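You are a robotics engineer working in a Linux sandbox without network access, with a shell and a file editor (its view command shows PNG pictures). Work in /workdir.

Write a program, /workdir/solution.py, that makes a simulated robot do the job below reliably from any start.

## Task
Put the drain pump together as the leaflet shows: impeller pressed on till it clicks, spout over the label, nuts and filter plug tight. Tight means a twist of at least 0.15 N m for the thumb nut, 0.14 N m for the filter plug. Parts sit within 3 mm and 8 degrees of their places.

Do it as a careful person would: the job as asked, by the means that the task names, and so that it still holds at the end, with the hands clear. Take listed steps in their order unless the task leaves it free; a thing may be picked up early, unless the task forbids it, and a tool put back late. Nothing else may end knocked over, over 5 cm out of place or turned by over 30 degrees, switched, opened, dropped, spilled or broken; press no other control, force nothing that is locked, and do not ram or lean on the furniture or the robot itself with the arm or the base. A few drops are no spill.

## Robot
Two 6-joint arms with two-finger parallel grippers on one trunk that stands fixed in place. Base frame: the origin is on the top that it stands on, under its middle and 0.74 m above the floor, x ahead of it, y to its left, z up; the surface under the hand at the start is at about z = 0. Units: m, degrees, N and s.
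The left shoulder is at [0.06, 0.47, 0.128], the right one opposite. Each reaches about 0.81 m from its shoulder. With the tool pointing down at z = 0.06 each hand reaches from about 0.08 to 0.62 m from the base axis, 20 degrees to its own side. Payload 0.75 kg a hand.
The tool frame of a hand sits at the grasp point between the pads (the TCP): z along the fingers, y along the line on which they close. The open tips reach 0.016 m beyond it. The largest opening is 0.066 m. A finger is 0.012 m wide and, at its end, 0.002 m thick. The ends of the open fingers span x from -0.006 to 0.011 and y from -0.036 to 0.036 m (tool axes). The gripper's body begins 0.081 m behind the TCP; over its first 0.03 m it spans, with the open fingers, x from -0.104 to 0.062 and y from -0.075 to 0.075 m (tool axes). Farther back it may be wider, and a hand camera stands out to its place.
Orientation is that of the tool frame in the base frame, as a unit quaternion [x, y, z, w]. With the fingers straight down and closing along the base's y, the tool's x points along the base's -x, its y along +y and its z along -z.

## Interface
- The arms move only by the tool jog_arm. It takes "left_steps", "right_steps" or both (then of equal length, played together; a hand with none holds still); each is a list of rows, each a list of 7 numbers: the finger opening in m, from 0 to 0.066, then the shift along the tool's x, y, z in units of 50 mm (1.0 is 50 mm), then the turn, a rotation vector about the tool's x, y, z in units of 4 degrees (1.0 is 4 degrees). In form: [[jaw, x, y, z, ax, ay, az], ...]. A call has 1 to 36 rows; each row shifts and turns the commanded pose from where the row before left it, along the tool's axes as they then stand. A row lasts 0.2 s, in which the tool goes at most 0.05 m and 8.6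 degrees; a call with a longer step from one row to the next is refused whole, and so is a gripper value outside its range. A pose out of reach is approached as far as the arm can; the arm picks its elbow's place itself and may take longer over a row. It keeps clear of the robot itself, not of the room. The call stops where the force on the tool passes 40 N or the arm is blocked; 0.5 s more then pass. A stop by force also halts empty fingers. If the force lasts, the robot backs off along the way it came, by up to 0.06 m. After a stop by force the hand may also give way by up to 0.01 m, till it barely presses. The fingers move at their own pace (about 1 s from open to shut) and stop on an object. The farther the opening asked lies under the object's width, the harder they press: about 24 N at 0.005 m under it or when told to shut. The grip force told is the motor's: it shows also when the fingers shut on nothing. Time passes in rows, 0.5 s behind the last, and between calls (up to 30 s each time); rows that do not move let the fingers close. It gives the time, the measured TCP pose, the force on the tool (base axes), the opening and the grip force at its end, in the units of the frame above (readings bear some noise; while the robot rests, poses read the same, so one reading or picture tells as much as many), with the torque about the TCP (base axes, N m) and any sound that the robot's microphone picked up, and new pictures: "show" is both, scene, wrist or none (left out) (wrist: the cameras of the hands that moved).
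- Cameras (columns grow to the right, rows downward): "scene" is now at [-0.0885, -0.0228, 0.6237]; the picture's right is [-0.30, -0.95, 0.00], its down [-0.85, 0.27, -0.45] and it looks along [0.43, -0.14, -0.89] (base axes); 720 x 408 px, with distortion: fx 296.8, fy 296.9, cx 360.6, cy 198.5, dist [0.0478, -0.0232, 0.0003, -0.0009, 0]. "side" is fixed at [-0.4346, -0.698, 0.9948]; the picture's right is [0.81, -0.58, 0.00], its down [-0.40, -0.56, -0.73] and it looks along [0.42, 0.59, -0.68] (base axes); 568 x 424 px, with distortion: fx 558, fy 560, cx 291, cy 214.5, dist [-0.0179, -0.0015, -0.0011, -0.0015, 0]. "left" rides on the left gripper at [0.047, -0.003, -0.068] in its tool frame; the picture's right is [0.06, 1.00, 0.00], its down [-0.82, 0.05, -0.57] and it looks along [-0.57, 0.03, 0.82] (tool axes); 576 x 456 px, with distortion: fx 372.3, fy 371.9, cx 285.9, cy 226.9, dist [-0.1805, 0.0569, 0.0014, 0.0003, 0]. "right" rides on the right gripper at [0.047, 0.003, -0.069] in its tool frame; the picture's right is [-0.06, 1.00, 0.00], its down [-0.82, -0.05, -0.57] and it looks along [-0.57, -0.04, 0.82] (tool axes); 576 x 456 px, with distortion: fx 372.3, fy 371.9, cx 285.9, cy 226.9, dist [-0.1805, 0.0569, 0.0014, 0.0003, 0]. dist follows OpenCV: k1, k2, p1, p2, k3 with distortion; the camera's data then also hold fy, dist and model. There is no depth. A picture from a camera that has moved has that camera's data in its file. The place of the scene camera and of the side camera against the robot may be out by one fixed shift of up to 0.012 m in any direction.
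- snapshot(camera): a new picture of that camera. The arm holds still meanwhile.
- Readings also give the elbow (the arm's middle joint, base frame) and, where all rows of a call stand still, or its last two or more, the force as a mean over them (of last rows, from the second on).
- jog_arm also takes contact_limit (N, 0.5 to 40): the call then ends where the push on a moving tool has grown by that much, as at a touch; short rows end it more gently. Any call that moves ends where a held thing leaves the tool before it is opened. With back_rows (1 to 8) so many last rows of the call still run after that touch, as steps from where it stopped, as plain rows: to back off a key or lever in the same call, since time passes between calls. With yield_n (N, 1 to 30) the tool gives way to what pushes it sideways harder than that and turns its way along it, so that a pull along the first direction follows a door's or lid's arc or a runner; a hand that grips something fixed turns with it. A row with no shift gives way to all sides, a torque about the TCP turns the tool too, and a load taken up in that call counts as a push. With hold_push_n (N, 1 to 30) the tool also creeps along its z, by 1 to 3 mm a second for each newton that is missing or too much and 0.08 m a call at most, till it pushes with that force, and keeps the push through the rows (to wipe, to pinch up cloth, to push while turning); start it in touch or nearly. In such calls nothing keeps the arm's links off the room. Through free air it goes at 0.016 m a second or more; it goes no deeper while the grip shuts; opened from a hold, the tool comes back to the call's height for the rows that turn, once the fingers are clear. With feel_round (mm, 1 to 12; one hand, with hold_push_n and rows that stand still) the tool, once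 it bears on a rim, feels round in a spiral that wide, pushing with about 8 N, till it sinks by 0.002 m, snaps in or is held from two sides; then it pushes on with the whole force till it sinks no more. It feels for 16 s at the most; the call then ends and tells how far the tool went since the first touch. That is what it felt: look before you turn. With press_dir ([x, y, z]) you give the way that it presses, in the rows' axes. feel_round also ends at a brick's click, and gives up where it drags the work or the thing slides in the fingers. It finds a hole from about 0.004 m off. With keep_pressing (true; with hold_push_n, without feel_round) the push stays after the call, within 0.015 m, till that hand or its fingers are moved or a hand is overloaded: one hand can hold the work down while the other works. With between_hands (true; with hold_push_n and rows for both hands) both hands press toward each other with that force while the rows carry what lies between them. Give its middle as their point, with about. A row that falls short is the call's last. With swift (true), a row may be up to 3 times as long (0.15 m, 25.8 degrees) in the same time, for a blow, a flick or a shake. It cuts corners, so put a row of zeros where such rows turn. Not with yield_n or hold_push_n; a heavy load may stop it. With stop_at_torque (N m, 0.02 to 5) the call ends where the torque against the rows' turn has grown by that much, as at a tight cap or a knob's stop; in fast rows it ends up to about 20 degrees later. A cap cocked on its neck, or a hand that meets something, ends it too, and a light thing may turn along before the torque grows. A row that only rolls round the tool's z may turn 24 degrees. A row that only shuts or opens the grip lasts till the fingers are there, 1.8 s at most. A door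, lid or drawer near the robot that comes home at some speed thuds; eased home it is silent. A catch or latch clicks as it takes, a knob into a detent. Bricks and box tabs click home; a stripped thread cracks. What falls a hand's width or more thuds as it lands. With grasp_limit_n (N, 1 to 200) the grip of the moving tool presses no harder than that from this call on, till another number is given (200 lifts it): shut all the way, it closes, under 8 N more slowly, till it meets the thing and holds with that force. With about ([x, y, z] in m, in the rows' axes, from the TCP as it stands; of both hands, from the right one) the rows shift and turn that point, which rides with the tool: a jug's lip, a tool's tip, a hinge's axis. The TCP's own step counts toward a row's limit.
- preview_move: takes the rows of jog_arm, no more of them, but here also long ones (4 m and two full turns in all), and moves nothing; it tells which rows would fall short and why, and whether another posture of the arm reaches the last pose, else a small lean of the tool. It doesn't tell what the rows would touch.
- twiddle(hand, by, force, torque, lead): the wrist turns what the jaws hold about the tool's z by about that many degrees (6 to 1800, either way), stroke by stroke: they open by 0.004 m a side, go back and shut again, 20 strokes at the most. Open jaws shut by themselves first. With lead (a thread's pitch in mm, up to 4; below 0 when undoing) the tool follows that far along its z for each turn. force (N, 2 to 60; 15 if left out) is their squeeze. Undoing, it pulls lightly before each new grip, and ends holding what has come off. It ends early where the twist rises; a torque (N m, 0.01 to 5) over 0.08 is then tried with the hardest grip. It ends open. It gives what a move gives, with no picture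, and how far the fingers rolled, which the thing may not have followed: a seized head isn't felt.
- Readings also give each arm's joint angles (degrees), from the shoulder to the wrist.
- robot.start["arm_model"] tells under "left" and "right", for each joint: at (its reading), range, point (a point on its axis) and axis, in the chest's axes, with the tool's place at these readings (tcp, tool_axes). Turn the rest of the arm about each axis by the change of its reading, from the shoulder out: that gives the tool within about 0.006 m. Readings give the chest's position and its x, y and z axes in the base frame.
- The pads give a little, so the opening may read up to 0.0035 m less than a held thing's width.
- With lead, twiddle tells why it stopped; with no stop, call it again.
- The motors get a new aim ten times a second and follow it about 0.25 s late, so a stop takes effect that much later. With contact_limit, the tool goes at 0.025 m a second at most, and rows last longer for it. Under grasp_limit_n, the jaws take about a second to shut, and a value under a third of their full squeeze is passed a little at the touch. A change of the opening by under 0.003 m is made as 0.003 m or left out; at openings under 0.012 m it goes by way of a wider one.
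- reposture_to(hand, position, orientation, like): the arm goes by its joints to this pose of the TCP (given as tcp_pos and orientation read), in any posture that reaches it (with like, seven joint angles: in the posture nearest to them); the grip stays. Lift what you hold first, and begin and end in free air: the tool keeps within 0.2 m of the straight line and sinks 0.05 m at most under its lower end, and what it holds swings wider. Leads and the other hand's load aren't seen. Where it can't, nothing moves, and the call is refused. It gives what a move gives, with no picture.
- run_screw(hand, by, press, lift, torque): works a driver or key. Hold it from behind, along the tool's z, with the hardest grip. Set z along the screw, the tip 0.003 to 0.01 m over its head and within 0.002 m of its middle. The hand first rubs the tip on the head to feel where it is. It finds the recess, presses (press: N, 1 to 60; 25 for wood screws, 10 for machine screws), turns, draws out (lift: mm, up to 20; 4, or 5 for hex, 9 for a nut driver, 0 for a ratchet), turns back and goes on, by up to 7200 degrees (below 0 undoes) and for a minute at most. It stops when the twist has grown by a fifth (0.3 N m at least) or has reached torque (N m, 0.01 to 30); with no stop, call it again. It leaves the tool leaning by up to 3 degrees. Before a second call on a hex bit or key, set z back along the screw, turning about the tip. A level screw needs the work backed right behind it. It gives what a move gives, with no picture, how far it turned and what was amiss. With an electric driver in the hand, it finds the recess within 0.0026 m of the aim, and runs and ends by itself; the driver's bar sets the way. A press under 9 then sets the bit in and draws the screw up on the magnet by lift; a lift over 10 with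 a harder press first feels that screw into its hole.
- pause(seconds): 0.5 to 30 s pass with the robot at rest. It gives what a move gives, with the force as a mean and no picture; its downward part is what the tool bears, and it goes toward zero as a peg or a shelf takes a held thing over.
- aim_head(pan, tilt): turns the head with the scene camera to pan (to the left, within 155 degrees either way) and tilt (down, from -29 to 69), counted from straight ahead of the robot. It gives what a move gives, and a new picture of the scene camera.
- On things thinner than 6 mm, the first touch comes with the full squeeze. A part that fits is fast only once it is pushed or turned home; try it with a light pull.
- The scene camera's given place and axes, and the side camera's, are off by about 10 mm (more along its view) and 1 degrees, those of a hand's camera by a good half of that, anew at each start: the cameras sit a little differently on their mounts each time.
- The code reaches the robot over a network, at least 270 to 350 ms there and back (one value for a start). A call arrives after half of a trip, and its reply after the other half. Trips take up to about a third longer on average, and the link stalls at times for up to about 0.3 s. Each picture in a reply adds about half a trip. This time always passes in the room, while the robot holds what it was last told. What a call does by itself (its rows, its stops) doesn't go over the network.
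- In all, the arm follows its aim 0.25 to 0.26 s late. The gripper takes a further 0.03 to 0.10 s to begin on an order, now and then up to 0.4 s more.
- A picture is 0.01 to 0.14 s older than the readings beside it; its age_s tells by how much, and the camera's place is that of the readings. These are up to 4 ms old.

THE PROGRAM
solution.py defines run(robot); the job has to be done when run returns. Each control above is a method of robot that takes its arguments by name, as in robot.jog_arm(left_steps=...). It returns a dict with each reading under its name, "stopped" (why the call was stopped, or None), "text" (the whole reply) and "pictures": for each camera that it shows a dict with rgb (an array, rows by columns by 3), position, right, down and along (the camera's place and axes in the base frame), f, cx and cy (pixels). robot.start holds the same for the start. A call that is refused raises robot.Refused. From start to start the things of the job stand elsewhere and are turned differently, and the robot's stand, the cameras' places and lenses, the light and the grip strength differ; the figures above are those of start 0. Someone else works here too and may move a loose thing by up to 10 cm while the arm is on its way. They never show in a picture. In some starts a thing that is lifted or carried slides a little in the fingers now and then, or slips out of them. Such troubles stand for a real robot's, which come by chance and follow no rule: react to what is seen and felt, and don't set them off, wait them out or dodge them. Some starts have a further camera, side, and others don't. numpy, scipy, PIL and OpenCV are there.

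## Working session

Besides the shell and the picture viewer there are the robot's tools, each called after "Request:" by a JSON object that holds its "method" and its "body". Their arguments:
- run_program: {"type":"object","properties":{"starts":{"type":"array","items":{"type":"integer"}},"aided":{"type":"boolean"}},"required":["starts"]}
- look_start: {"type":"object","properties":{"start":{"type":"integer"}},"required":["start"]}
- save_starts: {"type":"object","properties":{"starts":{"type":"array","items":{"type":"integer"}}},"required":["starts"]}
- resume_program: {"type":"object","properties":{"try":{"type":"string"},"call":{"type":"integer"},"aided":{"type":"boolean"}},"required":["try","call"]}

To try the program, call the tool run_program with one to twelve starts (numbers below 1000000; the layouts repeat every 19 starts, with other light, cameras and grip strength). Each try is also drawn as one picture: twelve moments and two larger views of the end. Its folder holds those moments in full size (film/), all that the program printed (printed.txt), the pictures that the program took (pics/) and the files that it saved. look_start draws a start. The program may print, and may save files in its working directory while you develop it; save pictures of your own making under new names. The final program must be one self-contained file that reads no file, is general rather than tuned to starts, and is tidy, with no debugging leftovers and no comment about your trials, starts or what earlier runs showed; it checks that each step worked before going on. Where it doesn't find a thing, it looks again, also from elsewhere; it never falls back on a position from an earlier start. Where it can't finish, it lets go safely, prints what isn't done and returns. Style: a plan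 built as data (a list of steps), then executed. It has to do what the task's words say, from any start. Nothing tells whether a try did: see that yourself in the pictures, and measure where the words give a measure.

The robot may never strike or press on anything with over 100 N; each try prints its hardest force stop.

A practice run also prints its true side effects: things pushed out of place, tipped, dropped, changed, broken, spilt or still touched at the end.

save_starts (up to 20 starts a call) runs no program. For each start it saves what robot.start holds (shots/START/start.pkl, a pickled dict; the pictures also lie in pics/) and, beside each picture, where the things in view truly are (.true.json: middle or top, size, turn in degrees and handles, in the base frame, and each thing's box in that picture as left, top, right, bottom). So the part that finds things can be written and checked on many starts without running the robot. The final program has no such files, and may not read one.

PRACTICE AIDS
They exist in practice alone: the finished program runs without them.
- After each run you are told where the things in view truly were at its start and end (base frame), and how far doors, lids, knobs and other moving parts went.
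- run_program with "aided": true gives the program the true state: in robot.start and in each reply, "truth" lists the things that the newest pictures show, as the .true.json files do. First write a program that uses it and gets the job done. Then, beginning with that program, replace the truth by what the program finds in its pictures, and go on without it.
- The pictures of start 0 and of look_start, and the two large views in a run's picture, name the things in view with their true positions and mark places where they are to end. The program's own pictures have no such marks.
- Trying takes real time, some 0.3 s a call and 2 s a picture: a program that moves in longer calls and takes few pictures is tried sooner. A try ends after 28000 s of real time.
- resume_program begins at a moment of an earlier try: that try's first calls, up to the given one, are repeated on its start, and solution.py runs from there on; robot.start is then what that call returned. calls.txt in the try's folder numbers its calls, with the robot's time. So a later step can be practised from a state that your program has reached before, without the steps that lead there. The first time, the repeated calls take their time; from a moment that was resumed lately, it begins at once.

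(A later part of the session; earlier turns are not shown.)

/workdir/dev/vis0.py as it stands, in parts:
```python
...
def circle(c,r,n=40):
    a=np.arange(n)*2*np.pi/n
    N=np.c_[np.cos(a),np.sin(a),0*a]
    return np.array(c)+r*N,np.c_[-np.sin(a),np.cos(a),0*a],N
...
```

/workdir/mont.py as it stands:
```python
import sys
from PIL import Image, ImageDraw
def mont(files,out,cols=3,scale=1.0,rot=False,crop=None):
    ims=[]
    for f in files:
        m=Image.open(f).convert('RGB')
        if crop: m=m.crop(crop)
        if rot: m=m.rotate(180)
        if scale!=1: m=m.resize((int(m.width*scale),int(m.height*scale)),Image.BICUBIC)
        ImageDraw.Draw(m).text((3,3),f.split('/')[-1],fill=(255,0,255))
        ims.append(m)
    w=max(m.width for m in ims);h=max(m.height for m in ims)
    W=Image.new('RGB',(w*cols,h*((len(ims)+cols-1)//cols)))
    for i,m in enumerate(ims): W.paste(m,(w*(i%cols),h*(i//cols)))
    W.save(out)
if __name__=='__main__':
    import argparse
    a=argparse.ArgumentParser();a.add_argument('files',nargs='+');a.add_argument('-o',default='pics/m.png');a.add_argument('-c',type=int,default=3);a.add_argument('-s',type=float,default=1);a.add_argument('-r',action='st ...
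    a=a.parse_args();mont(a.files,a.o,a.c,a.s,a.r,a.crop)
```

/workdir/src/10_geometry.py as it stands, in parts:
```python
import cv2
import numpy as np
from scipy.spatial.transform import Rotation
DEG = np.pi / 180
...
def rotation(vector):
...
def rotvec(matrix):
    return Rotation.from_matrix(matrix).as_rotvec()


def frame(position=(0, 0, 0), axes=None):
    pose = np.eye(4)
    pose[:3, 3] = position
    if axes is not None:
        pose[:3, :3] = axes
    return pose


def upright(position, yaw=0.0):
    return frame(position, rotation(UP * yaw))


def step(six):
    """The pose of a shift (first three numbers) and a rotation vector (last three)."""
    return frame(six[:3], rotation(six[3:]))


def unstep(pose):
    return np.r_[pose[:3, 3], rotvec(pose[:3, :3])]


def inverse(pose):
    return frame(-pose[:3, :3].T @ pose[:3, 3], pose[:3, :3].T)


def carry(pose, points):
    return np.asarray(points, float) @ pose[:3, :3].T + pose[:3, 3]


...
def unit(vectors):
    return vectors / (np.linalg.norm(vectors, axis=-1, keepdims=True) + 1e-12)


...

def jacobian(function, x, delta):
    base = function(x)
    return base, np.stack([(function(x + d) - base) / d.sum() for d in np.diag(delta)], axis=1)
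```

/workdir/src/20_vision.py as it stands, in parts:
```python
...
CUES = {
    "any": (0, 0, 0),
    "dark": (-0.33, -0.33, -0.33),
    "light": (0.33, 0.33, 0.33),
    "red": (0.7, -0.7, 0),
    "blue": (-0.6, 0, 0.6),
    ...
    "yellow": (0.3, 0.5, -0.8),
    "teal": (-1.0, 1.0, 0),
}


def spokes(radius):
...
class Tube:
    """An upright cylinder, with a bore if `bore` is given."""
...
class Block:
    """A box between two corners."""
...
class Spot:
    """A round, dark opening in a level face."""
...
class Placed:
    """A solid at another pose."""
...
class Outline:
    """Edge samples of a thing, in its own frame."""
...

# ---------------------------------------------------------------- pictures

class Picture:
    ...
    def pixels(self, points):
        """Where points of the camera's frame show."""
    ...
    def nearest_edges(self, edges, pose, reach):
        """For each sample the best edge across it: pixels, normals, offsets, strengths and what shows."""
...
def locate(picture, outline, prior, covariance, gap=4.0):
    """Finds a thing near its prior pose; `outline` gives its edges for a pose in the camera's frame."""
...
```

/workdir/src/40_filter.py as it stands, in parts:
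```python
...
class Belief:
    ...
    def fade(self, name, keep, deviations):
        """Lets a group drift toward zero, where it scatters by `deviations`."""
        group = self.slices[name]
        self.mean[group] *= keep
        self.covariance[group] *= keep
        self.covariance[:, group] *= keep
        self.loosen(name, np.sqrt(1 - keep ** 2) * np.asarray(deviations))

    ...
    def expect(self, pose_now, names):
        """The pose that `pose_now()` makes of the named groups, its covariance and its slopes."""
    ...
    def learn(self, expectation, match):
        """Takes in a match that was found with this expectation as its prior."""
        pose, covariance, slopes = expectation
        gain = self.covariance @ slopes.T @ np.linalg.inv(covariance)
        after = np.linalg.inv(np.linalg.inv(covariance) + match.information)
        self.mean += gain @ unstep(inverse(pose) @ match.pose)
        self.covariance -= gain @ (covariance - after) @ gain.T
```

View /workdir/pics/m.png

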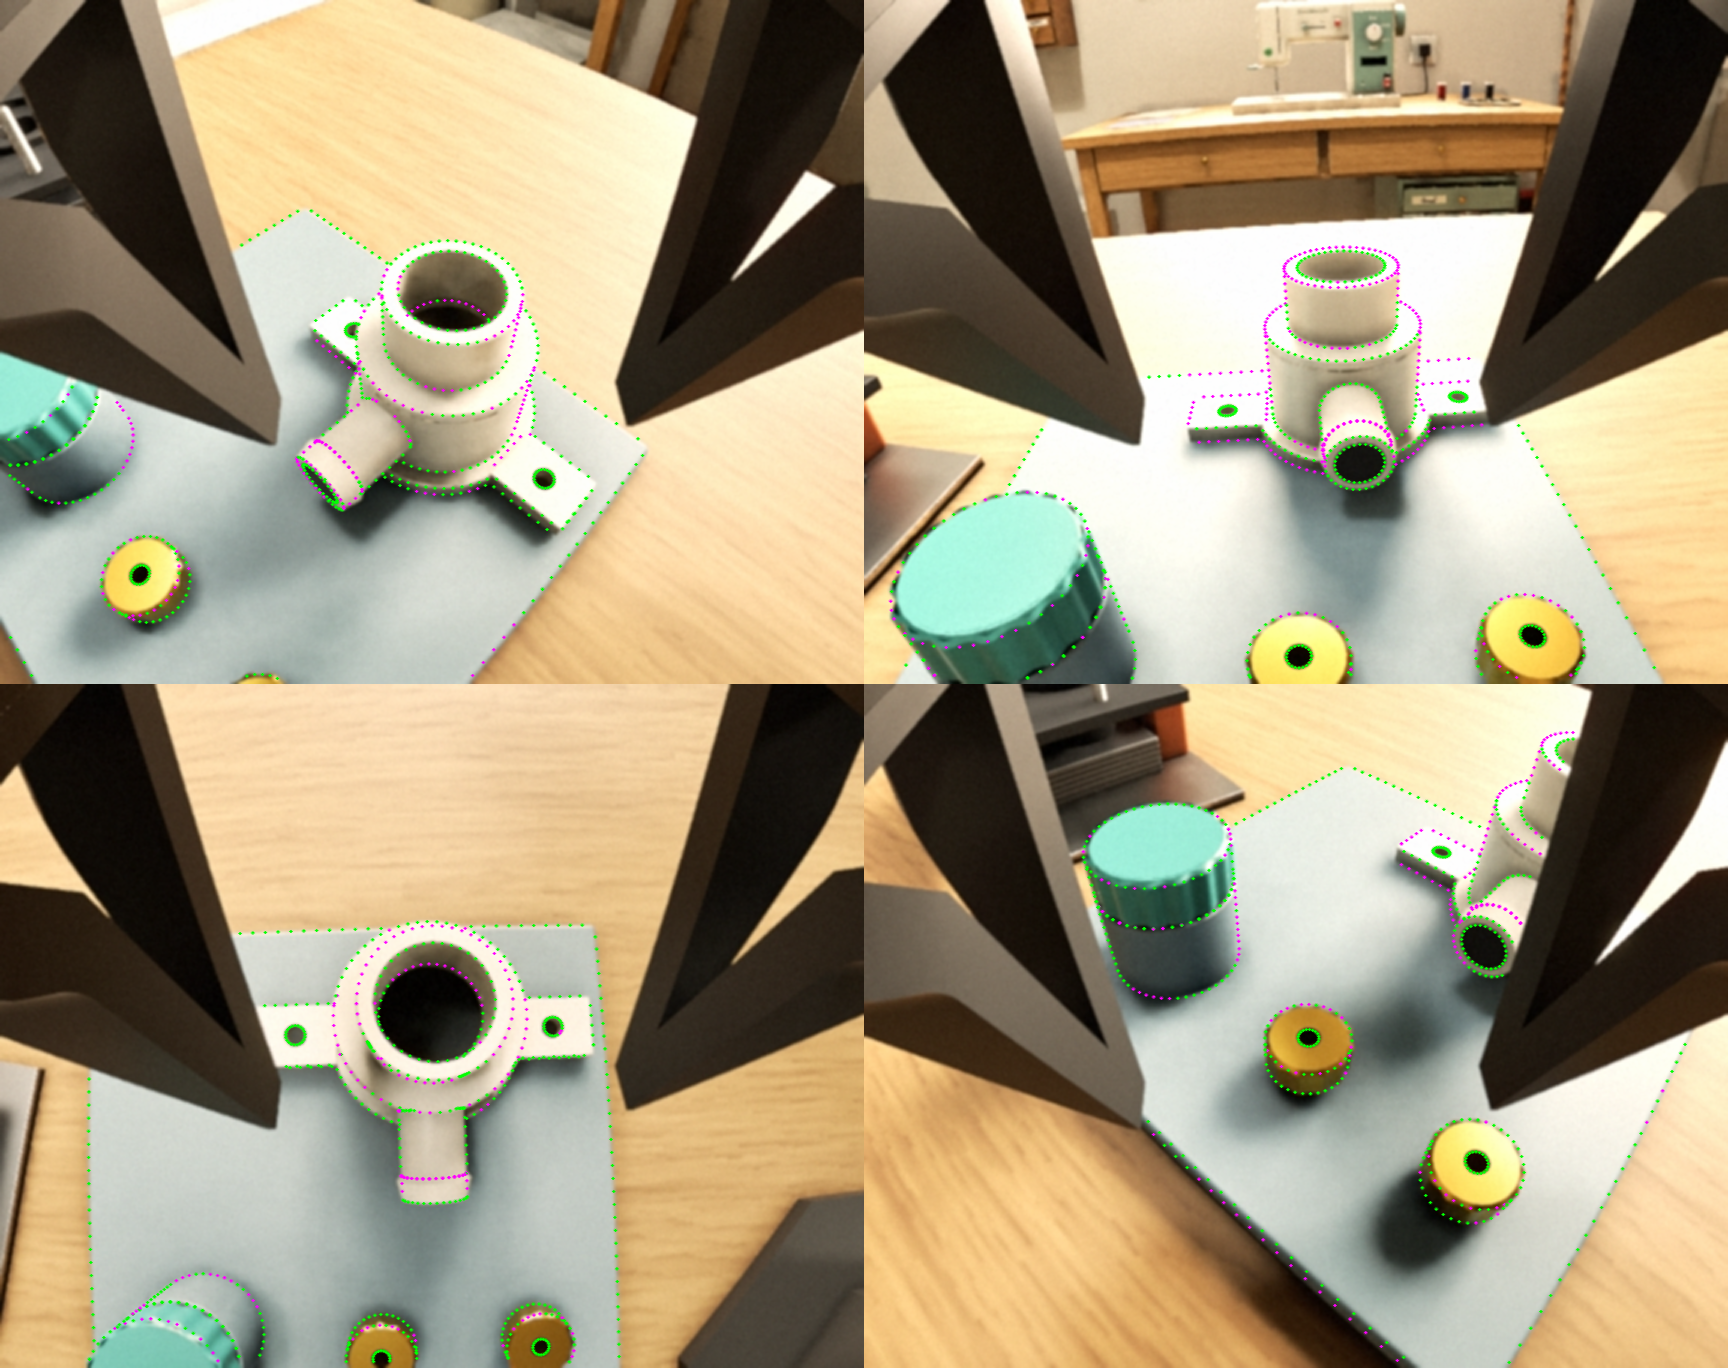

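```bash
cd /workdir/dev
python3 - <<'E'
import json,glob,numpy as np,collections
sz=collections.defaultdict(set)
for s in range(19):
    T={}
    for f in glob.glob(f'../shots/{s}/pics/*.true.json'):
        for t in json.load(open(f))['things']: T[t['name']]=t; sz[t['name']].add(tuple(t['size']))
    L=T['pump leaflet'];a=np.radians(L['yaw']+90);n=np.array([np.cos(a),np.sin(a)])
    out=[]
    for k in('rotor','gasket ring','pump motor'):
        d=np.array(L['centre'][:2])-T[k]['centre'][:2];out.append((round(d@n*1000-96),round(d@[-n[1],n[0]]*1000)))
    print(s,L['yaw'],out,T['pump motor']['centre'],T['pump motor']['yaw'],T['rotor board']['centre'],T['housing board']['centre'],[k for k in T if k not in sz or len(k)>14])
print(dict(sz))
E
python3 ../mont.py ../shots/{1,2,3,4,5,6,7,8,9,10,11,12}/pics/000_scene.png -c 3 -s 0.8 -o ../pics/m.png
```

```text
0 -89.0 [(80, 156), (78, 61), (123, 337)] [0.19, -0.032, 0.044] -101.0 [0.18, 0.2, 0.012] [0.18, -0.24, 0.021] []
1 -93.0 [(104, 147), (109, 52), (147, 324)] [0.127, 0.025, 0.044] -101.0 [0.13, 0.25, 0.012] [0.142, -0.191, 0.021] []
2 -96.0 [(78, 135), (88, 40), (110, 303)] [0.13, 0.036, 0.044] -94.0 [0.13, 0.25, 0.012] [0.143, -0.189, 0.021] []
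3 -90.0 [(70, 203), (70, 108), (159, 371)] [0.241, 0.032, 0.044] -70.0 [0.28, 0.25, 0.012] [0.292, -0.19, 0.021] []
4 -91.0 [(85, 186), (86, 91), (168, 349)] [0.194, 0.039, 0.044] -72.0 [0.23, 0.25, 0.012] [0.235, -0.184, 0.021] []
5 -93.0 [(71, 208), (81, 113), (108, 389)] [0.284, 0.02, 0.044] -97.0 [0.277, 0.246, 0.012] [0.28, -0.19, 0.021] []
6 -93.0 [(81, 145), (86, 51), (113, 324)] [0.138, 0.023, 0.044] -83.0 [0.13, 0.25, 0.012] [0.148, -0.18, 0.021] []
7 -90.0 [(81, 190), (81, 95), (118, 340)] [0.193, 0.0, 0.044] -96.0 [0.18, 0.2, 0.012] [0.195, -0.235, 0.021] []
8 -89.0 [(79, 197), (84, 102), (152, 370)] [0.258, 0.023, 0.044] -80.0 [0.275, 0.244, 0.012] [0.292, -0.19, 0.021] []
9 -86.0 [(99, 132), (92, 37), (157, 303)] [0.134, 0.025, 0.044] -106.0 [0.13, 0.25, 0.012] [0.13, -0.19, 0.021] []
10 -92.0 [(99, 176), (102, 81), (139, 357)] [0.134, 0.02, 0.044] -107.0 [0.13, 0.25, 0.012] [0.13, -0.187, 0.021] []
11 -90.0 [(119, 149), (119, 54), (159, 330)] [0.14, 0.019, 0.044] -100.0 [0.13, 0.25, 0.012] [0.13, -0.19, 0.021] []
12 -84.0 [(106, 139), (96, 44), (162, 296)] [0.14, 0.038, 0.044] -71.0 [0.13, 0.25, 0.012] [0.148, -0.184, 0.021] []
13 -91.0 [(107, 159), (109, 64), (148, 312)] [0.137, 0.047, 0.044] -80.0 [0.13, 0.25, 0.012] [0.13, -0.19, 0.021] []
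14 -89.0 [(86, 120), (84, 25), (146, 271)] [0.123, 0.048, 0.044] -92.0 [0.13, 0.25, 0.012] [0.143, -0.197, 0.021] []
15 -86.0 [(90, 125), (84, 31), (141, 277)] [0.14, 0.045, 0.044] -79.0 [0.13, 0.25, 0.012] [0.135, -0.183, 0.021] []
16 -88.0 [(84, 185), (76, 90), (112, 341)] [0.195, -0.018, 0.044] -83.0 [0.17, 0.191, 0.012] [0.18, -0.24, 0.021] []
17 -89.0 [(81, 198), (80, 103), (188, 359)] [0.226, 0.037, 0.044] -102.0 [0.28, 0.25, 0.012] [0.284, -0.182, 0.021] []
18 -89.0 [(81, 144), (75, 49), (115, 290)] [0.142, 0.051, 0.044] -89.0 [0.126, 0.25, 0.012] [0.146, -0.185, 0.021] []
{'pump motor': {(0.15, 0.11, 0.087)}, 'rotor': {(0.02, 0.02, 0.06)}, 'bearing plate': {(0.043, 0.043, 0.013)}, 'shaft seal': {(0.019, 0.019, 0.009)}, 'gasket ring': {(0.069, 0.069, 0.006)}, 'pump housing': {(0.124, 0.091, 0.066)}, 'impeller': {(0.038, 0.038, 0.014)}, 'thumb nut': {(0.025, 0.025, 0.015)}, 'filter plug': {(0.044, 0.044, 0.042)}, 'pump leaflet': {(0.42, 0.193, 0.265)}, 'rotor board': {(0.2, 0.2, 0.023)}, 'housing board': {(0.2, 0.2, 0.041)}}
```

View /workdir/pics/m.png

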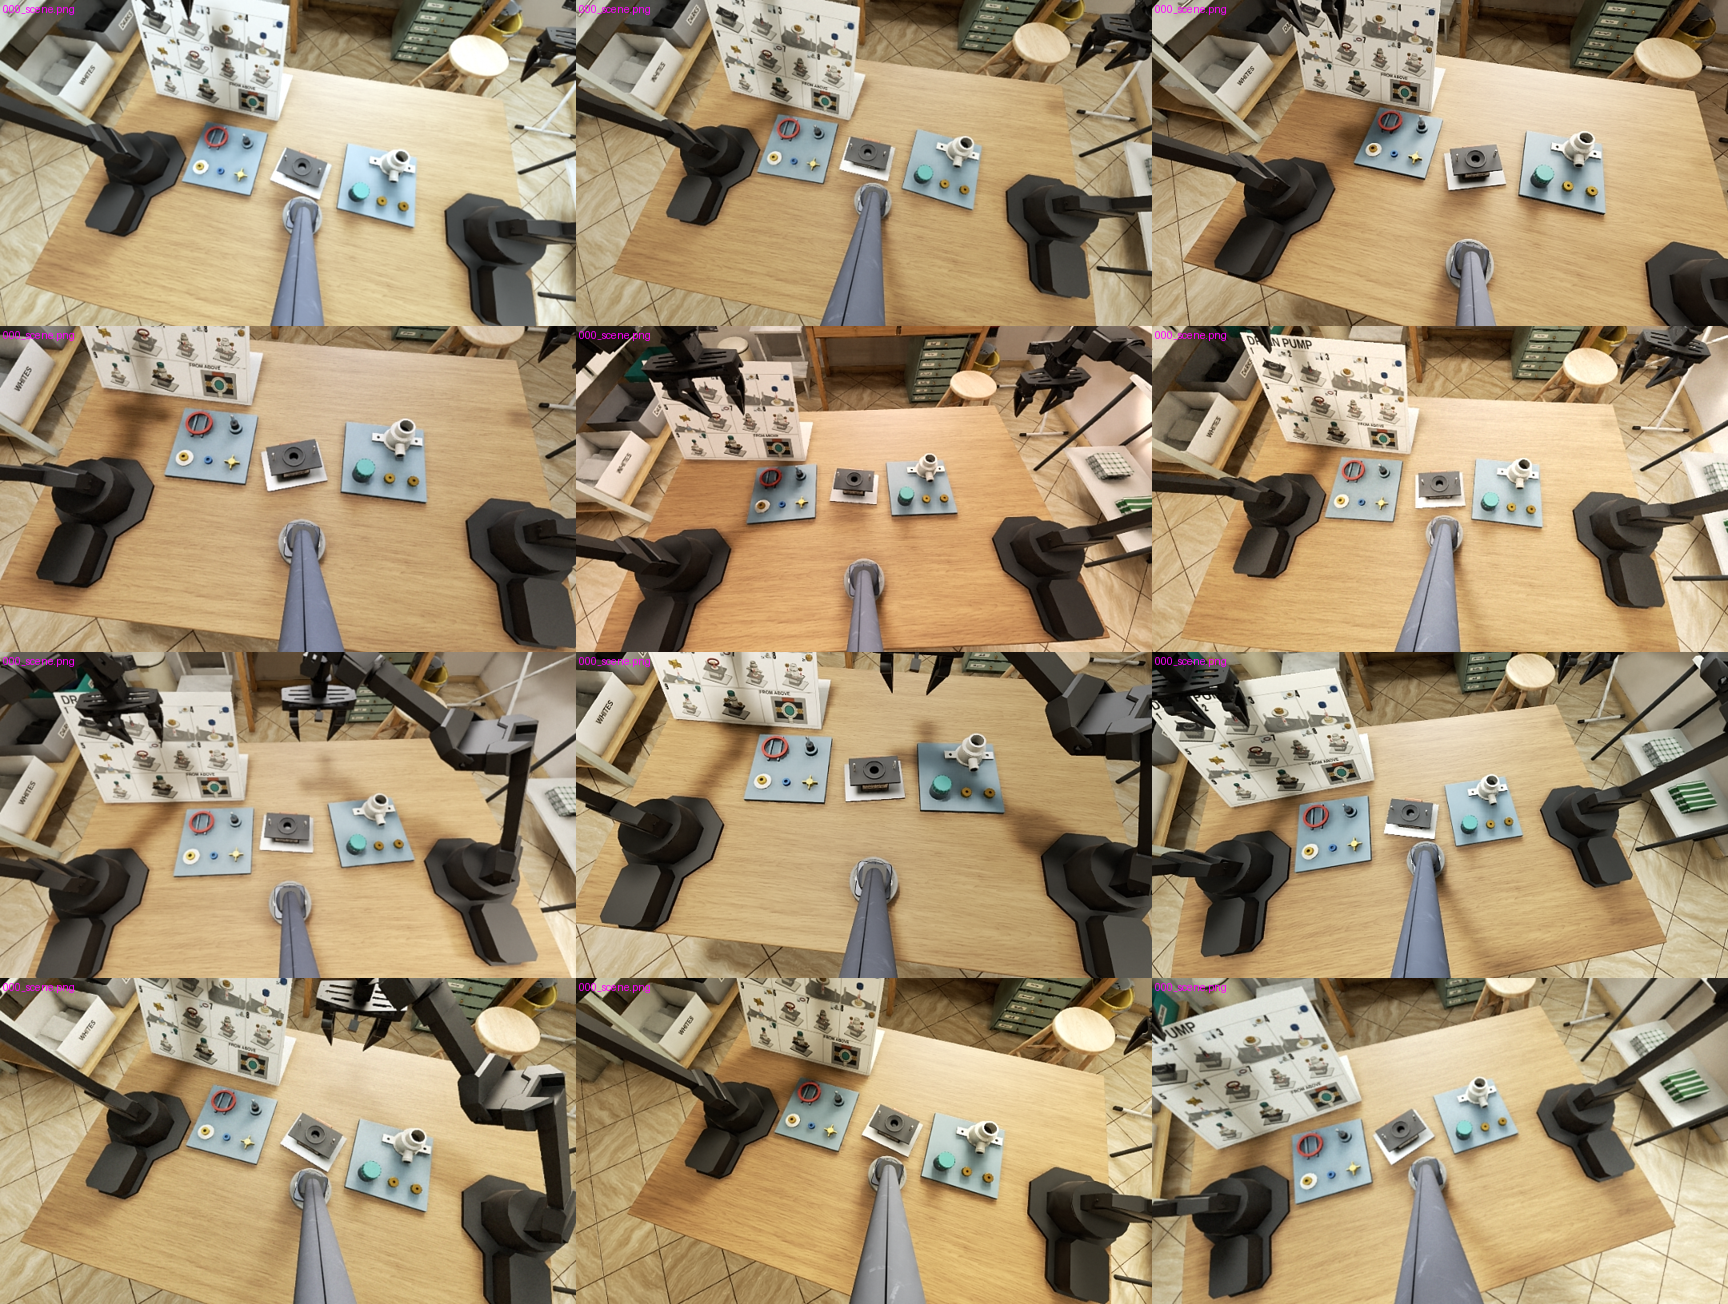

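```bash
cd /workdir && cat > src/30_things.py <<'E'


# ---------------------------------------------------------------- the things, in mm

@dataclass(eq=False)
class Shape:
    solids: list
    height: float
    radius: float
    period: float = 0.0            # of its symmetry about z; 0 if it is round
    rests: tuple = (0.0,)          # heights over its board at which it may lie


# The motor's frame: x from the label to the coil, y along the studs, z up from the table.
FLANGE = 55.3
STUD_SPAN = 47.05
STUD_TOP = 87.0
MOTOR = Shape([
    Block((-37, -60.1, 49.6), (37, 60.1, FLANGE), "dark"),
    Tube(26.0, FLANGE, 60.0, "any", bore=22.2),
    Tube(3.0, FLANGE, STUD_TOP - 1, "light", at=(0, STUD_SPAN)),
    Tube(3.0, FLANGE, STUD_TOP - 1, "light", at=(0, -STUD_SPAN)),
    Block((-55, -75, 0), (55, 75, 4), "any", pitch=7, weight=0.4),
    Block((-36, -33, 4), (46, 33, 49.6), "any", weight=0),
], STUD_TOP, 93, 360 * DEG)

BOARD_TOP = 11.0
BOARD_HALF = 98.9
BOARD = Shape([Block((-BOARD_HALF, -BOARD_HALF, 3), (BOARD_HALF, BOARD_HALF, BOARD_TOP), "pale blue", pitch=5)],
              BOARD_TOP, 140, 90 * DEG)

ROTOR = Shape([Tube(9.85, 0, 26, "dark"), Tube(4.0, 26, 59.5, "any")], 60, 10)
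PLATE = Shape([Tube(21.5, 0, 4, "light"), Tube(10.45, 4, 13, "yellow"), Spot(4.4, 13)], 13, 21.5)
SEAL = Shape([Tube(9.35, 0, 9, "blue"), Spot(4.25, 9, weight=0.5)], 9, 9.5)
IMPELLER = Shape([Tube(8.5, 0, 13.5, "cream")]
                 + [Placed(Block((8.5, -1.29, 2), (19, 1.29, 11.3), "cream", pitch=2.2), upright((0, 0, 0), k * 90 * DEG))
                    for k in range(4)], 14, 19, 90 * DEG)
GASKET = Shape([Tube(34.5, 0, 6, "red", bore=27.1)], 6, 34.5, rests=(8.0, 0.0))

EAR_TOP = 6.6
NECK_TOP = 66.0
SPOUT = frame((0, 0, 23.7), rotation((0, -90 * DEG, 0)))
HOUSING = Shape([
    Tube(34.7, 2, 5.4, "white", weight=0.5),
    Tube(28.7, 5.4, 43.65, "white"),
    Tube(20.1, 43.65, NECK_TOP, "white"),
    Spot(15.43, NECK_TOP, weight=2),
    Block((-11.1, 31, 2), (11.1, 62, EAR_TOP), "white"),
    Block((-11.1, -62, 2), (11.1, -31, EAR_TOP), "white"),
    Spot(3.5, EAR_TOP, (0, STUD_SPAN), weight=2),
    Spot(3.5, EAR_TOP, (0, -STUD_SPAN), weight=2),
    Placed(Tube(10.65, 28, 56.5, "white"), SPOUT),
    Placed(Spot(7.6, 56.5, weight=2), SPOUT),
], NECK_TOP, 63, 360 * DEG)
NUT = Shape([Tube(12.0, 4.9, 14.85, "yellow"), Spot(2.9, 14.85, weight=2), Tube(7, 0, 4.9, "any", weight=0)], 15, 12.5)
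PLUG = Shape([Tube(21.5, 26.5, 41.2, "teal"), Tube(14.5, 0, 26.5, "any", weight=0)], 42, 22, rests=(4.0, 0.0))

TIP = 15.7       # how far the fingertips reach beyond the TCP
PAD = 3.8        # the middle of the fingertips along the tool's x
WIDEST = 66.0


def finger_outline(opening):
    """The edges of both fingers in the tool's frame."""
    runs = []
    for side in (1, -1):
        for start, end, outward, count in (
                ((-1.15, 0, TIP), (-16.85, 4.4, -30), (-1, -1, 0), 22),
                ((-1.15, 0, TIP), (8.8, 0, TIP), (0, -1, 0.3), 7),
                ((8.8, 1.6, TIP), (17.86, 21.9, -30), (1, 0.3, 0), 22)):
            points = (np.linspace(start, end, count + 2)[1:-1] + (0, opening / 2, 0)) * (1, side, 1)
            runs.append((points, np.tile(unit(points[-1] - points[0]), (count, 1)),
                         np.tile(np.multiply(outward, (1, side, 1)), (count, 1)),
                         np.tile(CUES["dark"], (count, 1)), np.ones(count)))
    return Outline(*(np.concatenate(column) for column in zip(*runs)))


def finger_shadows(opening):
    """Each finger's silhouette from the hand's camera, as a polygon in the tool's frame."""
    corners = np.array([(-30, 8, -66), (-16.85, 4.4, -30), (-1.15, 0, TIP), (8.8, 0, TIP), (8.8, 1.6, TIP),
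                        (13.3, 11.8, -7), (17.9, 21.9, -30), (27, 28, -38), (24, 45, -45), (0, 70, -60)])
    dense = np.concatenate([np.linspace(a, b, 5) for a, b in zip(corners, corners[1:])])
    return [(dense + (0, opening / 2, 0)) * (1, side, 1) for side in (1, -1)]
E
python3 - <<'E'
s=open('/workdir/src/10_geometry.py').read()
s=s.replace('import cv2\n','from dataclasses import dataclass\n\nimport cv2\n')
s=s.replace('''def jacobian(''','''def line(start, goal, stride, turn=6 * DEG):
    """Poses along the straight way to the goal."""
    way = unstep(inverse(start) @ goal)
    count = int(max(np.linalg.norm(way[:3]) / stride, np.linalg.norm(way[3:]) / turn)) + 1
    return [start @ step(way * k / count) for k in range(1, count + 1)]


def jacobian(''')
open('/workdir/src/10_geometry.py','w').write(s)
s=open('/workdir/src/20_vision.py').read()
s=s.replace('''    "teal": (-1.0, 1.0, 0),
''','''    "teal": (-1.0, 1.0, 0),
    "cream": (1.0, 0, -0.6),
    "white": (0.9, 0, -0.2),
''')
open('/workdir/src/20_vision.py','w').write(s)
E
cat > src/50_arm.py <<'E'


# ---------------------------------------------------------------- the arms

class Trouble(Exception):
    """A step did not go as it should."""


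class Link:
    """The robot and its latest reply."""

    def __init__(self, robot):
        self.robot, self.reply, self.listeners = robot, robot.start, []

    def call(self, control, **arguments):
        try:
            self.reply = getattr(self.robot, control)(**arguments)
        except self.robot.Refused as refusal:
            raise Trouble(f"{control} was refused: {refusal}") from refusal
        for listener in self.listeners:
            listener()
        return self.reply


class Arm:
    """One arm in terms of its motors' angles. It aims beyond each joint's goal by what friction will hold back."""

    JOINTS = [0, 1, 3, 4, 5, 6]

    def __init__(self, link, side):
        self.link, self.side = link, side
        model = link.reply["arm_model"][side]
        chest = self.read_pose()[:3, 3] - 1000 * np.array(model["tcp"])
        self.zero = np.radians(model["at"])[self.JOINTS]
        self.axes = unit(np.array(model["axis"]))[self.JOINTS]
        self.points = 1000 * np.array(model["point"])[self.JOINTS] + chest
        self.home = frame(self.read_pose()[:3, 3], Rotation.from_matrix(np.transpose(model["tool_axes"])).as_matrix())
        self.lead = {1: np.radians([0.3, 0.1, 0.1, 0.25, 0.35, 0.3]),
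                     -1: np.radians([-0.3, -1.6, -1.0, -0.25, -0.3, -0.3])}
        self.aim, self.jaw = self.read_pose(), WIDEST
        self.joints = self.read_joints()

    def reading(self, name):
        return self.link.reply[f"{self.side}_{name}"]

    def read_pose(self):
        return frame(1000 * np.array(self.reading("tcp_pos")), Rotation.from_quat(self.reading("orientation")).as_matrix())

    def read_joints(self):
        """The joint angles, made finer by the pose that is read with them."""
        joints = np.radians(self.reading("joint angles"))[self.JOINTS]
        pose, slopes = self.forward(joints)
        weights = 1 / np.array([0.07] * 3 + [8e-4] * 3)
        system = np.r_[slopes * weights[:, None], np.eye(6) / 6e-4]
        misfit = np.r_[weights * self.gap(pose, self.read_pose()), np.zeros(6)]
        return joints + np.linalg.lstsq(system, misfit, rcond=None)[0]

    @staticmethod
    def gap(pose, goal):
        return np.r_[goal[:3, 3] - pose[:3, 3], rotvec(goal[:3, :3] @ pose[:3, :3].T)]

    def forward(self, joints):
        """The tool's pose and its slopes by the joints."""
        chain, axes, points = np.eye(4), np.empty((6, 3)), np.empty((6, 3))
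        for k, (axis, point) in enumerate(zip(self.axes, self.points)):
            axes[k], points[k] = chain[:3, :3] @ axis, carry(chain, point)
            turn = rotation(axis * (joints[k] - self.zero[k]))
            chain = chain @ frame(point - turn @ point, turn)
        pose = chain @ self.home
        return pose, np.r_[np.cross(axes, pose[:3, 3] - points).T, axes.T]

    def solve(self, goal, joints):
        for _ in range(40):
            pose, slopes = self.forward(joints)
            change = np.linalg.lstsq(slopes, self.gap(pose, goal), rcond=None)[0]
            size = np.abs(change).max()
            joints = joints + change * min(1, 0.3 / (size + 1e-12))
            if size < 1e-4:
                return joints
        raise Trouble(f"the {self.side} arm cannot reach a pose")

    def send(self, aims, **options):
        """Plays commanded poses as rows."""
        rows = []
        for aim in aims:
            for pose in line(self.aim, aim, 48, 8.3 * DEG):
                change, self.aim = unstep(inverse(self.aim) @ pose), pose
                rows.append([self.jaw / 1000, *map(float, change[:3] / 50), *map(float, change[3:] / DEG / 4)])
        for first in range(0, len(rows), 36):
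            reply = self.link.call("jog_arm", **{f"{self.side}_steps": rows[first:first + 36]}, **options)
            if reply["stopped"]:
                break
        return reply

    def follow(self, path, learn=True, **options):
        """Takes the joints along a path, and learns from where they end how far to aim beyond."""
        goal, ways, aims = self.joints, np.zeros(6), []
        lead = np.clip(self.solve(self.aim, goal) - goal, self.lead[-1], self.lead[1])
        for joints in path:
            moves = np.abs(joints - goal) > 0.03 * DEG
            ways, goal = np.where(moves, np.sign(joints - goal), ways), np.where(moves, joints, goal)
            lead = np.select([ways > 0, ways < 0], [self.lead[1], self.lead[-1]], (self.lead[1] + self.lead[-1]) / 2)
            aims.append(self.forward(goal + lead)[0])
        before = self.joints
        reply = self.send(aims + aims[-1:], **options)
        note("follow", self.side, "err", self.gap(self.forward(goal)[0], self.read_pose())[:3], "dq", (self.joints - goal) / DEG, "ways", ways, "F", self.reading("contact_force"), reply["stopped"] or "")  # dev
        if learn and not reply["stopped"]:
            rate = np.where(np.abs(self.joints - before) > 0.08 * DEG, 0.6, 1.0)
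            for way in (1, -1):
                self.lead[way] += (ways == way) * rate * np.clip(goal - self.joints, -DEG, DEG)
        return reply

    def reposture(self, joints):
        """Goes by the joints; this also makes the commanded pose known again."""
        self.aim = self.forward(joints + (self.lead[1] + self.lead[-1]) / 2)[0]
        like = np.array(self.reading("joint angles"))
        like[self.JOINTS] = joints / DEG
        return self.link.call("reposture_to", hand=self.side, position=(self.aim[:3, 3] / 1000).tolist(),
                              orientation=Rotation.from_matrix(self.aim[:3, :3]).as_quat().tolist(), like=like.tolist())
E
cat > src/60_hand.py <<'E'


DOWN = frame(axes=np.diag([-1.0, 1.0, -1.0]))
SLACK = [0.7] * 3 + [0.2 * DEG] * 3


class Hand(Arm):
    """An arm in terms of where its tool truly is, as its camera has shown."""

    def __init__(self, link, belief, side):
        super().__init__(link, side)
        self.belief = belief
        self.names = self.offsets, self.slack, self.skew = [f"{side} {name}" for name in ("offsets", "slack", "skew")]
        belief.start(self.offsets, np.zeros(6), np.radians([1.5, 1, 1, 2.5, 2.5, 2.5]))
        belief.start(self.slack, np.zeros(6), SLACK)
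        belief.start(self.skew, np.zeros(6), [5, 5, 8] + [0.5 * DEG] * 3)
        picture = Picture(link.reply["pictures"][side])
        self.given_mount = inverse(self.read_pose()) @ picture.camera
        link.listeners.append(self.update)

    def update(self):
        before, self.joints = self.joints, self.read_joints()
        self.belief.fade(self.slack, np.exp(-np.linalg.norm(self.joints - before) / (40 * DEG)), SLACK)

    def pose(self):
        return self.forward(self.joints + self.belief[self.offsets])[0] @ step(self.belief[self.slack])

    def mount(self):
        return self.given_mount @ step(self.belief[self.skew])

    def camera(self):
        return self.pose() @ self.mount()

    def opening(self):
        return 1000 * self.reading("grip_width")

    def path(self, poses):
        """The motors' angles for true poses of the tool."""
        offsets, back, path = self.belief[self.offsets], inverse(step(self.belief[self.slack])), [self.joints]
        for pose in poses:
            path.append(self.solve(pose @ back, path[-1] + offsets) - offsets)
        return path[1:]

    def move(self, *goals, stride=25.0, **options):
        starts = (self.pose(), *goals)
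        poses = [pose for start, goal in zip(starts, goals) for pose in line(start, goal, stride)]
        return self.follow(self.path(poses), **options)

    def grip(self, opening, **options):
        self.jaw = opening
        return self.send([self.aim], **options)

    def picture(self):
        """A picture of the hand's camera, with the fingers masked."""
        picture = Picture(self.link.call("snapshot", camera=self.side)["pictures"][self.side])
        self.mask(picture)
        return picture

    def mask(self, picture):
        for shadow in finger_shadows(self.opening()):
            corners = picture.pixels(carry(inverse(self.mount()), shadow))
            cv2.fillPoly(picture.hidden, [corners.astype(np.int32)], 1.0)
        picture.hidden = cv2.dilate(picture.hidden, np.ones((7, 7)))

    def find_fingers(self, picture):
        """Learns how the camera sits on the hand."""
        picture.hidden[:] = 0
        edges = finger_outline(self.opening())
        expectation = self.belief.expect(lambda: inverse(self.mount()), [self.skew])
        match = locate(picture, lambda pose: edges, *expectation[:2])
        if match.quality > 0.6:
            self.belief.learn(expectation, match)
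        self.mask(picture)
        note("fingers", self.side, match.quality, self.belief[self.skew][:3])  # dev
        return match.quality > 0.6
E
cat > build.py <<'E'
"""build.py [dev [extra.py ...]] -> solution.py"""
import glob,sys,re
dev=len(sys.argv)>1
text=''.join(open(f).read() for f in sorted(glob.glob('/workdir/src/*.py')))
if dev:
    text+='\n'+open('/workdir/dev/hooks.py').read()+''.join(open(f).read() for f in sys.argv[2:])+'\nrun=recorded(run)\n'
else:
    text=''.join(l for l in text.splitlines(True) if not l.rstrip().endswith('# dev'))
compile(text,'solution.py','exec')
open('/workdir/solution.py','w').write(text);print(len(text.splitlines()),'lines')
E
cat > dev/common.py <<'E'
import glob,pickle,json,sys
for f in sorted(glob.glob('/workdir/src/*.py'))+['/workdir/dev/hooks.py']: exec(compile(open(f).read(),f,'exec'))
E
cat > dev/hooks.py <<'E'

import pickle,time,traceback,os
np.set_printoptions(precision=2,suppress=True,linewidth=220)
DEV={'calls':[],'shots':0,'out':'.'}
def note(*a):
    print(f"[{len(DEV['calls'])}]",*[f'{x:.2f}' if isinstance(x,(float,np.floating)) else x for x in a])
def overlay(pic,items,scale=1.5,rot=True,text=None):
    im=np.clip((pic.root/16)**2-4,0,255).astype(np.uint8)[:,:,::-1]
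    im=cv2.resize(im,None,fx=scale,fy=scale,interpolation=cv2.INTER_CUBIC)
    for edges,pose in items:
        if not len(edges.points): continue
        px,n,off,st,sh=pic.nearest_edges(edges,pose,2)
        for q,o,s,h,w in zip(px,off,st,sh,edges.weights):
            if h and w: cv2.circle(im,tuple(np.round(((q+.5)*scale-.5)*16).astype(int)),int(11*scale),(0,255,0) if s>.25 and abs(o)<1 else (255,0,255),-1,cv2.LINE_AA,4)
    if rot: im=im[::-1,::-1].copy()
    if text: cv2.putText(im,text,(4,16),0,.5,(255,255,0),1,cv2.LINE_AA)
    return im
def tile(ims,cols,out='/workdir/pics/m.png'):
    h=max(i.shape[0] for i in ims);w=max(i.shape[1] for i in ims)
    W=np.zeros((h*((len(ims)+cols-1)//cols),w*cols,3),np.uint8)
    for k,i in enumerate(ims): W[k//cols*h:k//cols*h+i.shape[0],k%cols*w:k%cols*w+i.shape[1]]=i
    cv2.imwrite(out,W)
def show(pic,edges,pose,text):
    if not hasattr(pic,'items'): pic.items=[];pic.text=f"{len(DEV['calls'])}";pic.n=len(DEV['calls'])
    pic.items.append((edges,pose));pic.text+=' '+text
    cv2.imwrite(f"{DEV['out']}/ov_{pic.n:04d}.jpg",overlay(pic,pic.items,1.25,pic.width<600,pic.text),[1,90])
class Recorder:
    def __init__(s,robot): s.r=robot;s.start=robot.start;s.Refused=robot.Refused
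    def __getattr__(s,name):
        if name.startswith('__'): raise AttributeError(name)
        def call(**k):
            try: reply=getattr(s.r,name)(**k)
            except s.Refused as e:
                DEV['calls'].append((name,k,str(e)));raise
            DEV['calls'].append((name,k,reply));return reply
        return call
def pack(reply):
    if isinstance(reply,str) or not reply.get('pictures'): return reply
    return {**reply,'pictures':{c:{**p,'rgb':cv2.imencode('.png',p['rgb'])[1]} for c,p in reply['pictures'].items()}}
def unpack(reply):
    if isinstance(reply,str) or not reply.get('pictures'): return reply
    return {**reply,'pictures':{c:{**p,'rgb':cv2.imdecode(p['rgb'],1)} for c,p in reply['pictures'].items()}}
def recorded(fn):
    def run(robot):
        try: fn(Recorder(robot))
        except Exception: print(traceback.format_exc())
        pickle.dump((pack(robot.start),[(n,k,pack(r)) for n,k,r in DEV['calls']]),open('rec.pkl','wb'))
    return run
def truth(reply,name):
    return [(np.round(1000*np.array(t['centre'])),t['yaw'],t['tilt'],np.round(1000*np.array(t['foot_top_z']))) for t in reply.get('truth',[]) if name in t['name']]
E
python3 - <<'E'
import pickle,numpy as np
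for s in range(0,19,3):
    d=pickle.load(open(f'/workdir/shots/{s}/start.pkl','rb'));print(d['chest position'],np.array(d['left_tcp_pos'])-d['arm_model']['left']['tcp'],d['left_tcp_pos'],d['right_tcp_pos'],d['arm_model']['left']['range'],d['head pan, tilt'])
L=pickle.load(open('/workdir/runs/004_start0/log.pkl','rb'));print(type(L[5][3]['truth']),str(L[5][3]['truth'])[:300])
E
```

```text
[0.0002, -0.0001, 0.128] [ 1.000e-04 -1.000e-04  1.281e-01] [0.3438, 0.2386, 0.2504] [0.3528, -0.0346, 0.2254] [[-175.0, 175.0], [-104.0, 70.0], [0.0, 0.0], [2.0, 178.0], [-175.0, 175.0], [-105.0, 126.0], [-175.0, 175.0]] [-17.7, 63.3]
[-0.0001, 0.0002, 0.1281] [ 0.     -0.0003  0.1282] [0.2983, 0.357, 0.3231] [0.3956, -0.47, 0.2042] [[-175.0, 175.0], [-104.0, 70.0], [0.0, 0.0], [2.0, 178.0], [-175.0, 175.0], [-105.0, 126.0], [-175.0, 175.0]] [13.4, 60.5]
[-0.0001, 0.0, 0.1279] [ 1.000e-04 -1.000e-04  1.281e-01] [0.2886, 0.3947, 0.3429] [0.3958, -0.4701, 0.2041] [[-175.0, 175.0], [-104.0, 70.0], [0.0, 0.0], [2.0, 178.0], [-175.0, 175.0], [-105.0, 126.0], [-175.0, 175.0]] [4.9, 68.3]
[-0.0, 0.0002, 0.1279] [ 1.000e-04 -1.000e-04  1.279e-01] [0.3209, 0.3631, 0.255] [0.3956, -0.47, 0.2038] [[-175.0, 175.0], [-104.0, 70.0], [0.0, 0.0], [2.0, 178.0], [-175.0, 175.0], [-105.0, 126.0], [-175.0, 175.0]] [-8.5, 68.8]
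[-0.0001, -0.0, 0.1279] [ 0.000e+00 -1.000e-04  1.278e-01] [0.3293, 0.425, 0.3134] [0.395, -0.47, 0.2044] [[-175.0, 175.0], [-104.0, 70.0], [0.0, 0.0], [2.0, 178.0], [-175.0, 175.0], [-105.0, 126.0], [-175.0, 175.0]] [-15.3, 68.8]
[-0.0002, 0.0, 0.128] [1.00e-04 1.00e-04 1.28e-01] [0.2827, 0.3094, 0.3564] [0.3948, -0.4701, 0.2039] [[-175.0, 175.0], [-104.0, 70.0], [0.0, 0.0], [2.0, 178.0], [-175.0, 175.0], [-105.0, 126.0], [-175.0, 175.0]] [-13.4, 68.8]
[-0.0, -0.0, 0.128] [0.     0.     0.1279] [0.3017, 0.3939, 0.2844] [0.3955, -0.4696, 0.2044] [[-175.0, 175.0], [-104.0, 70.0], [0.0, 0.0], [2.0, 178.0], [-175.0, 175.0], [-105.0, 126.0], [-175.0, 175.0]] [11.2, 63.3]
<class 'list'> [{'name': 'pump motor', 'centre': [0.19, -0.032, 0.044], 'size': [0.15, 0.11, 0.087], 'yaw': -101.0, 'tilt': 0, 'foot_top_z': [0.0, 0.087]}, {'name': 'rotor', 'centre': [0.23, 0.15, 0.041], 'size': [0.02, 0.02, 0.06], 'yaw': -90.0, 'tilt': 0, 'foot_top_z': [0.011, 0.071]}, {'name': 'bearing plate', 
```

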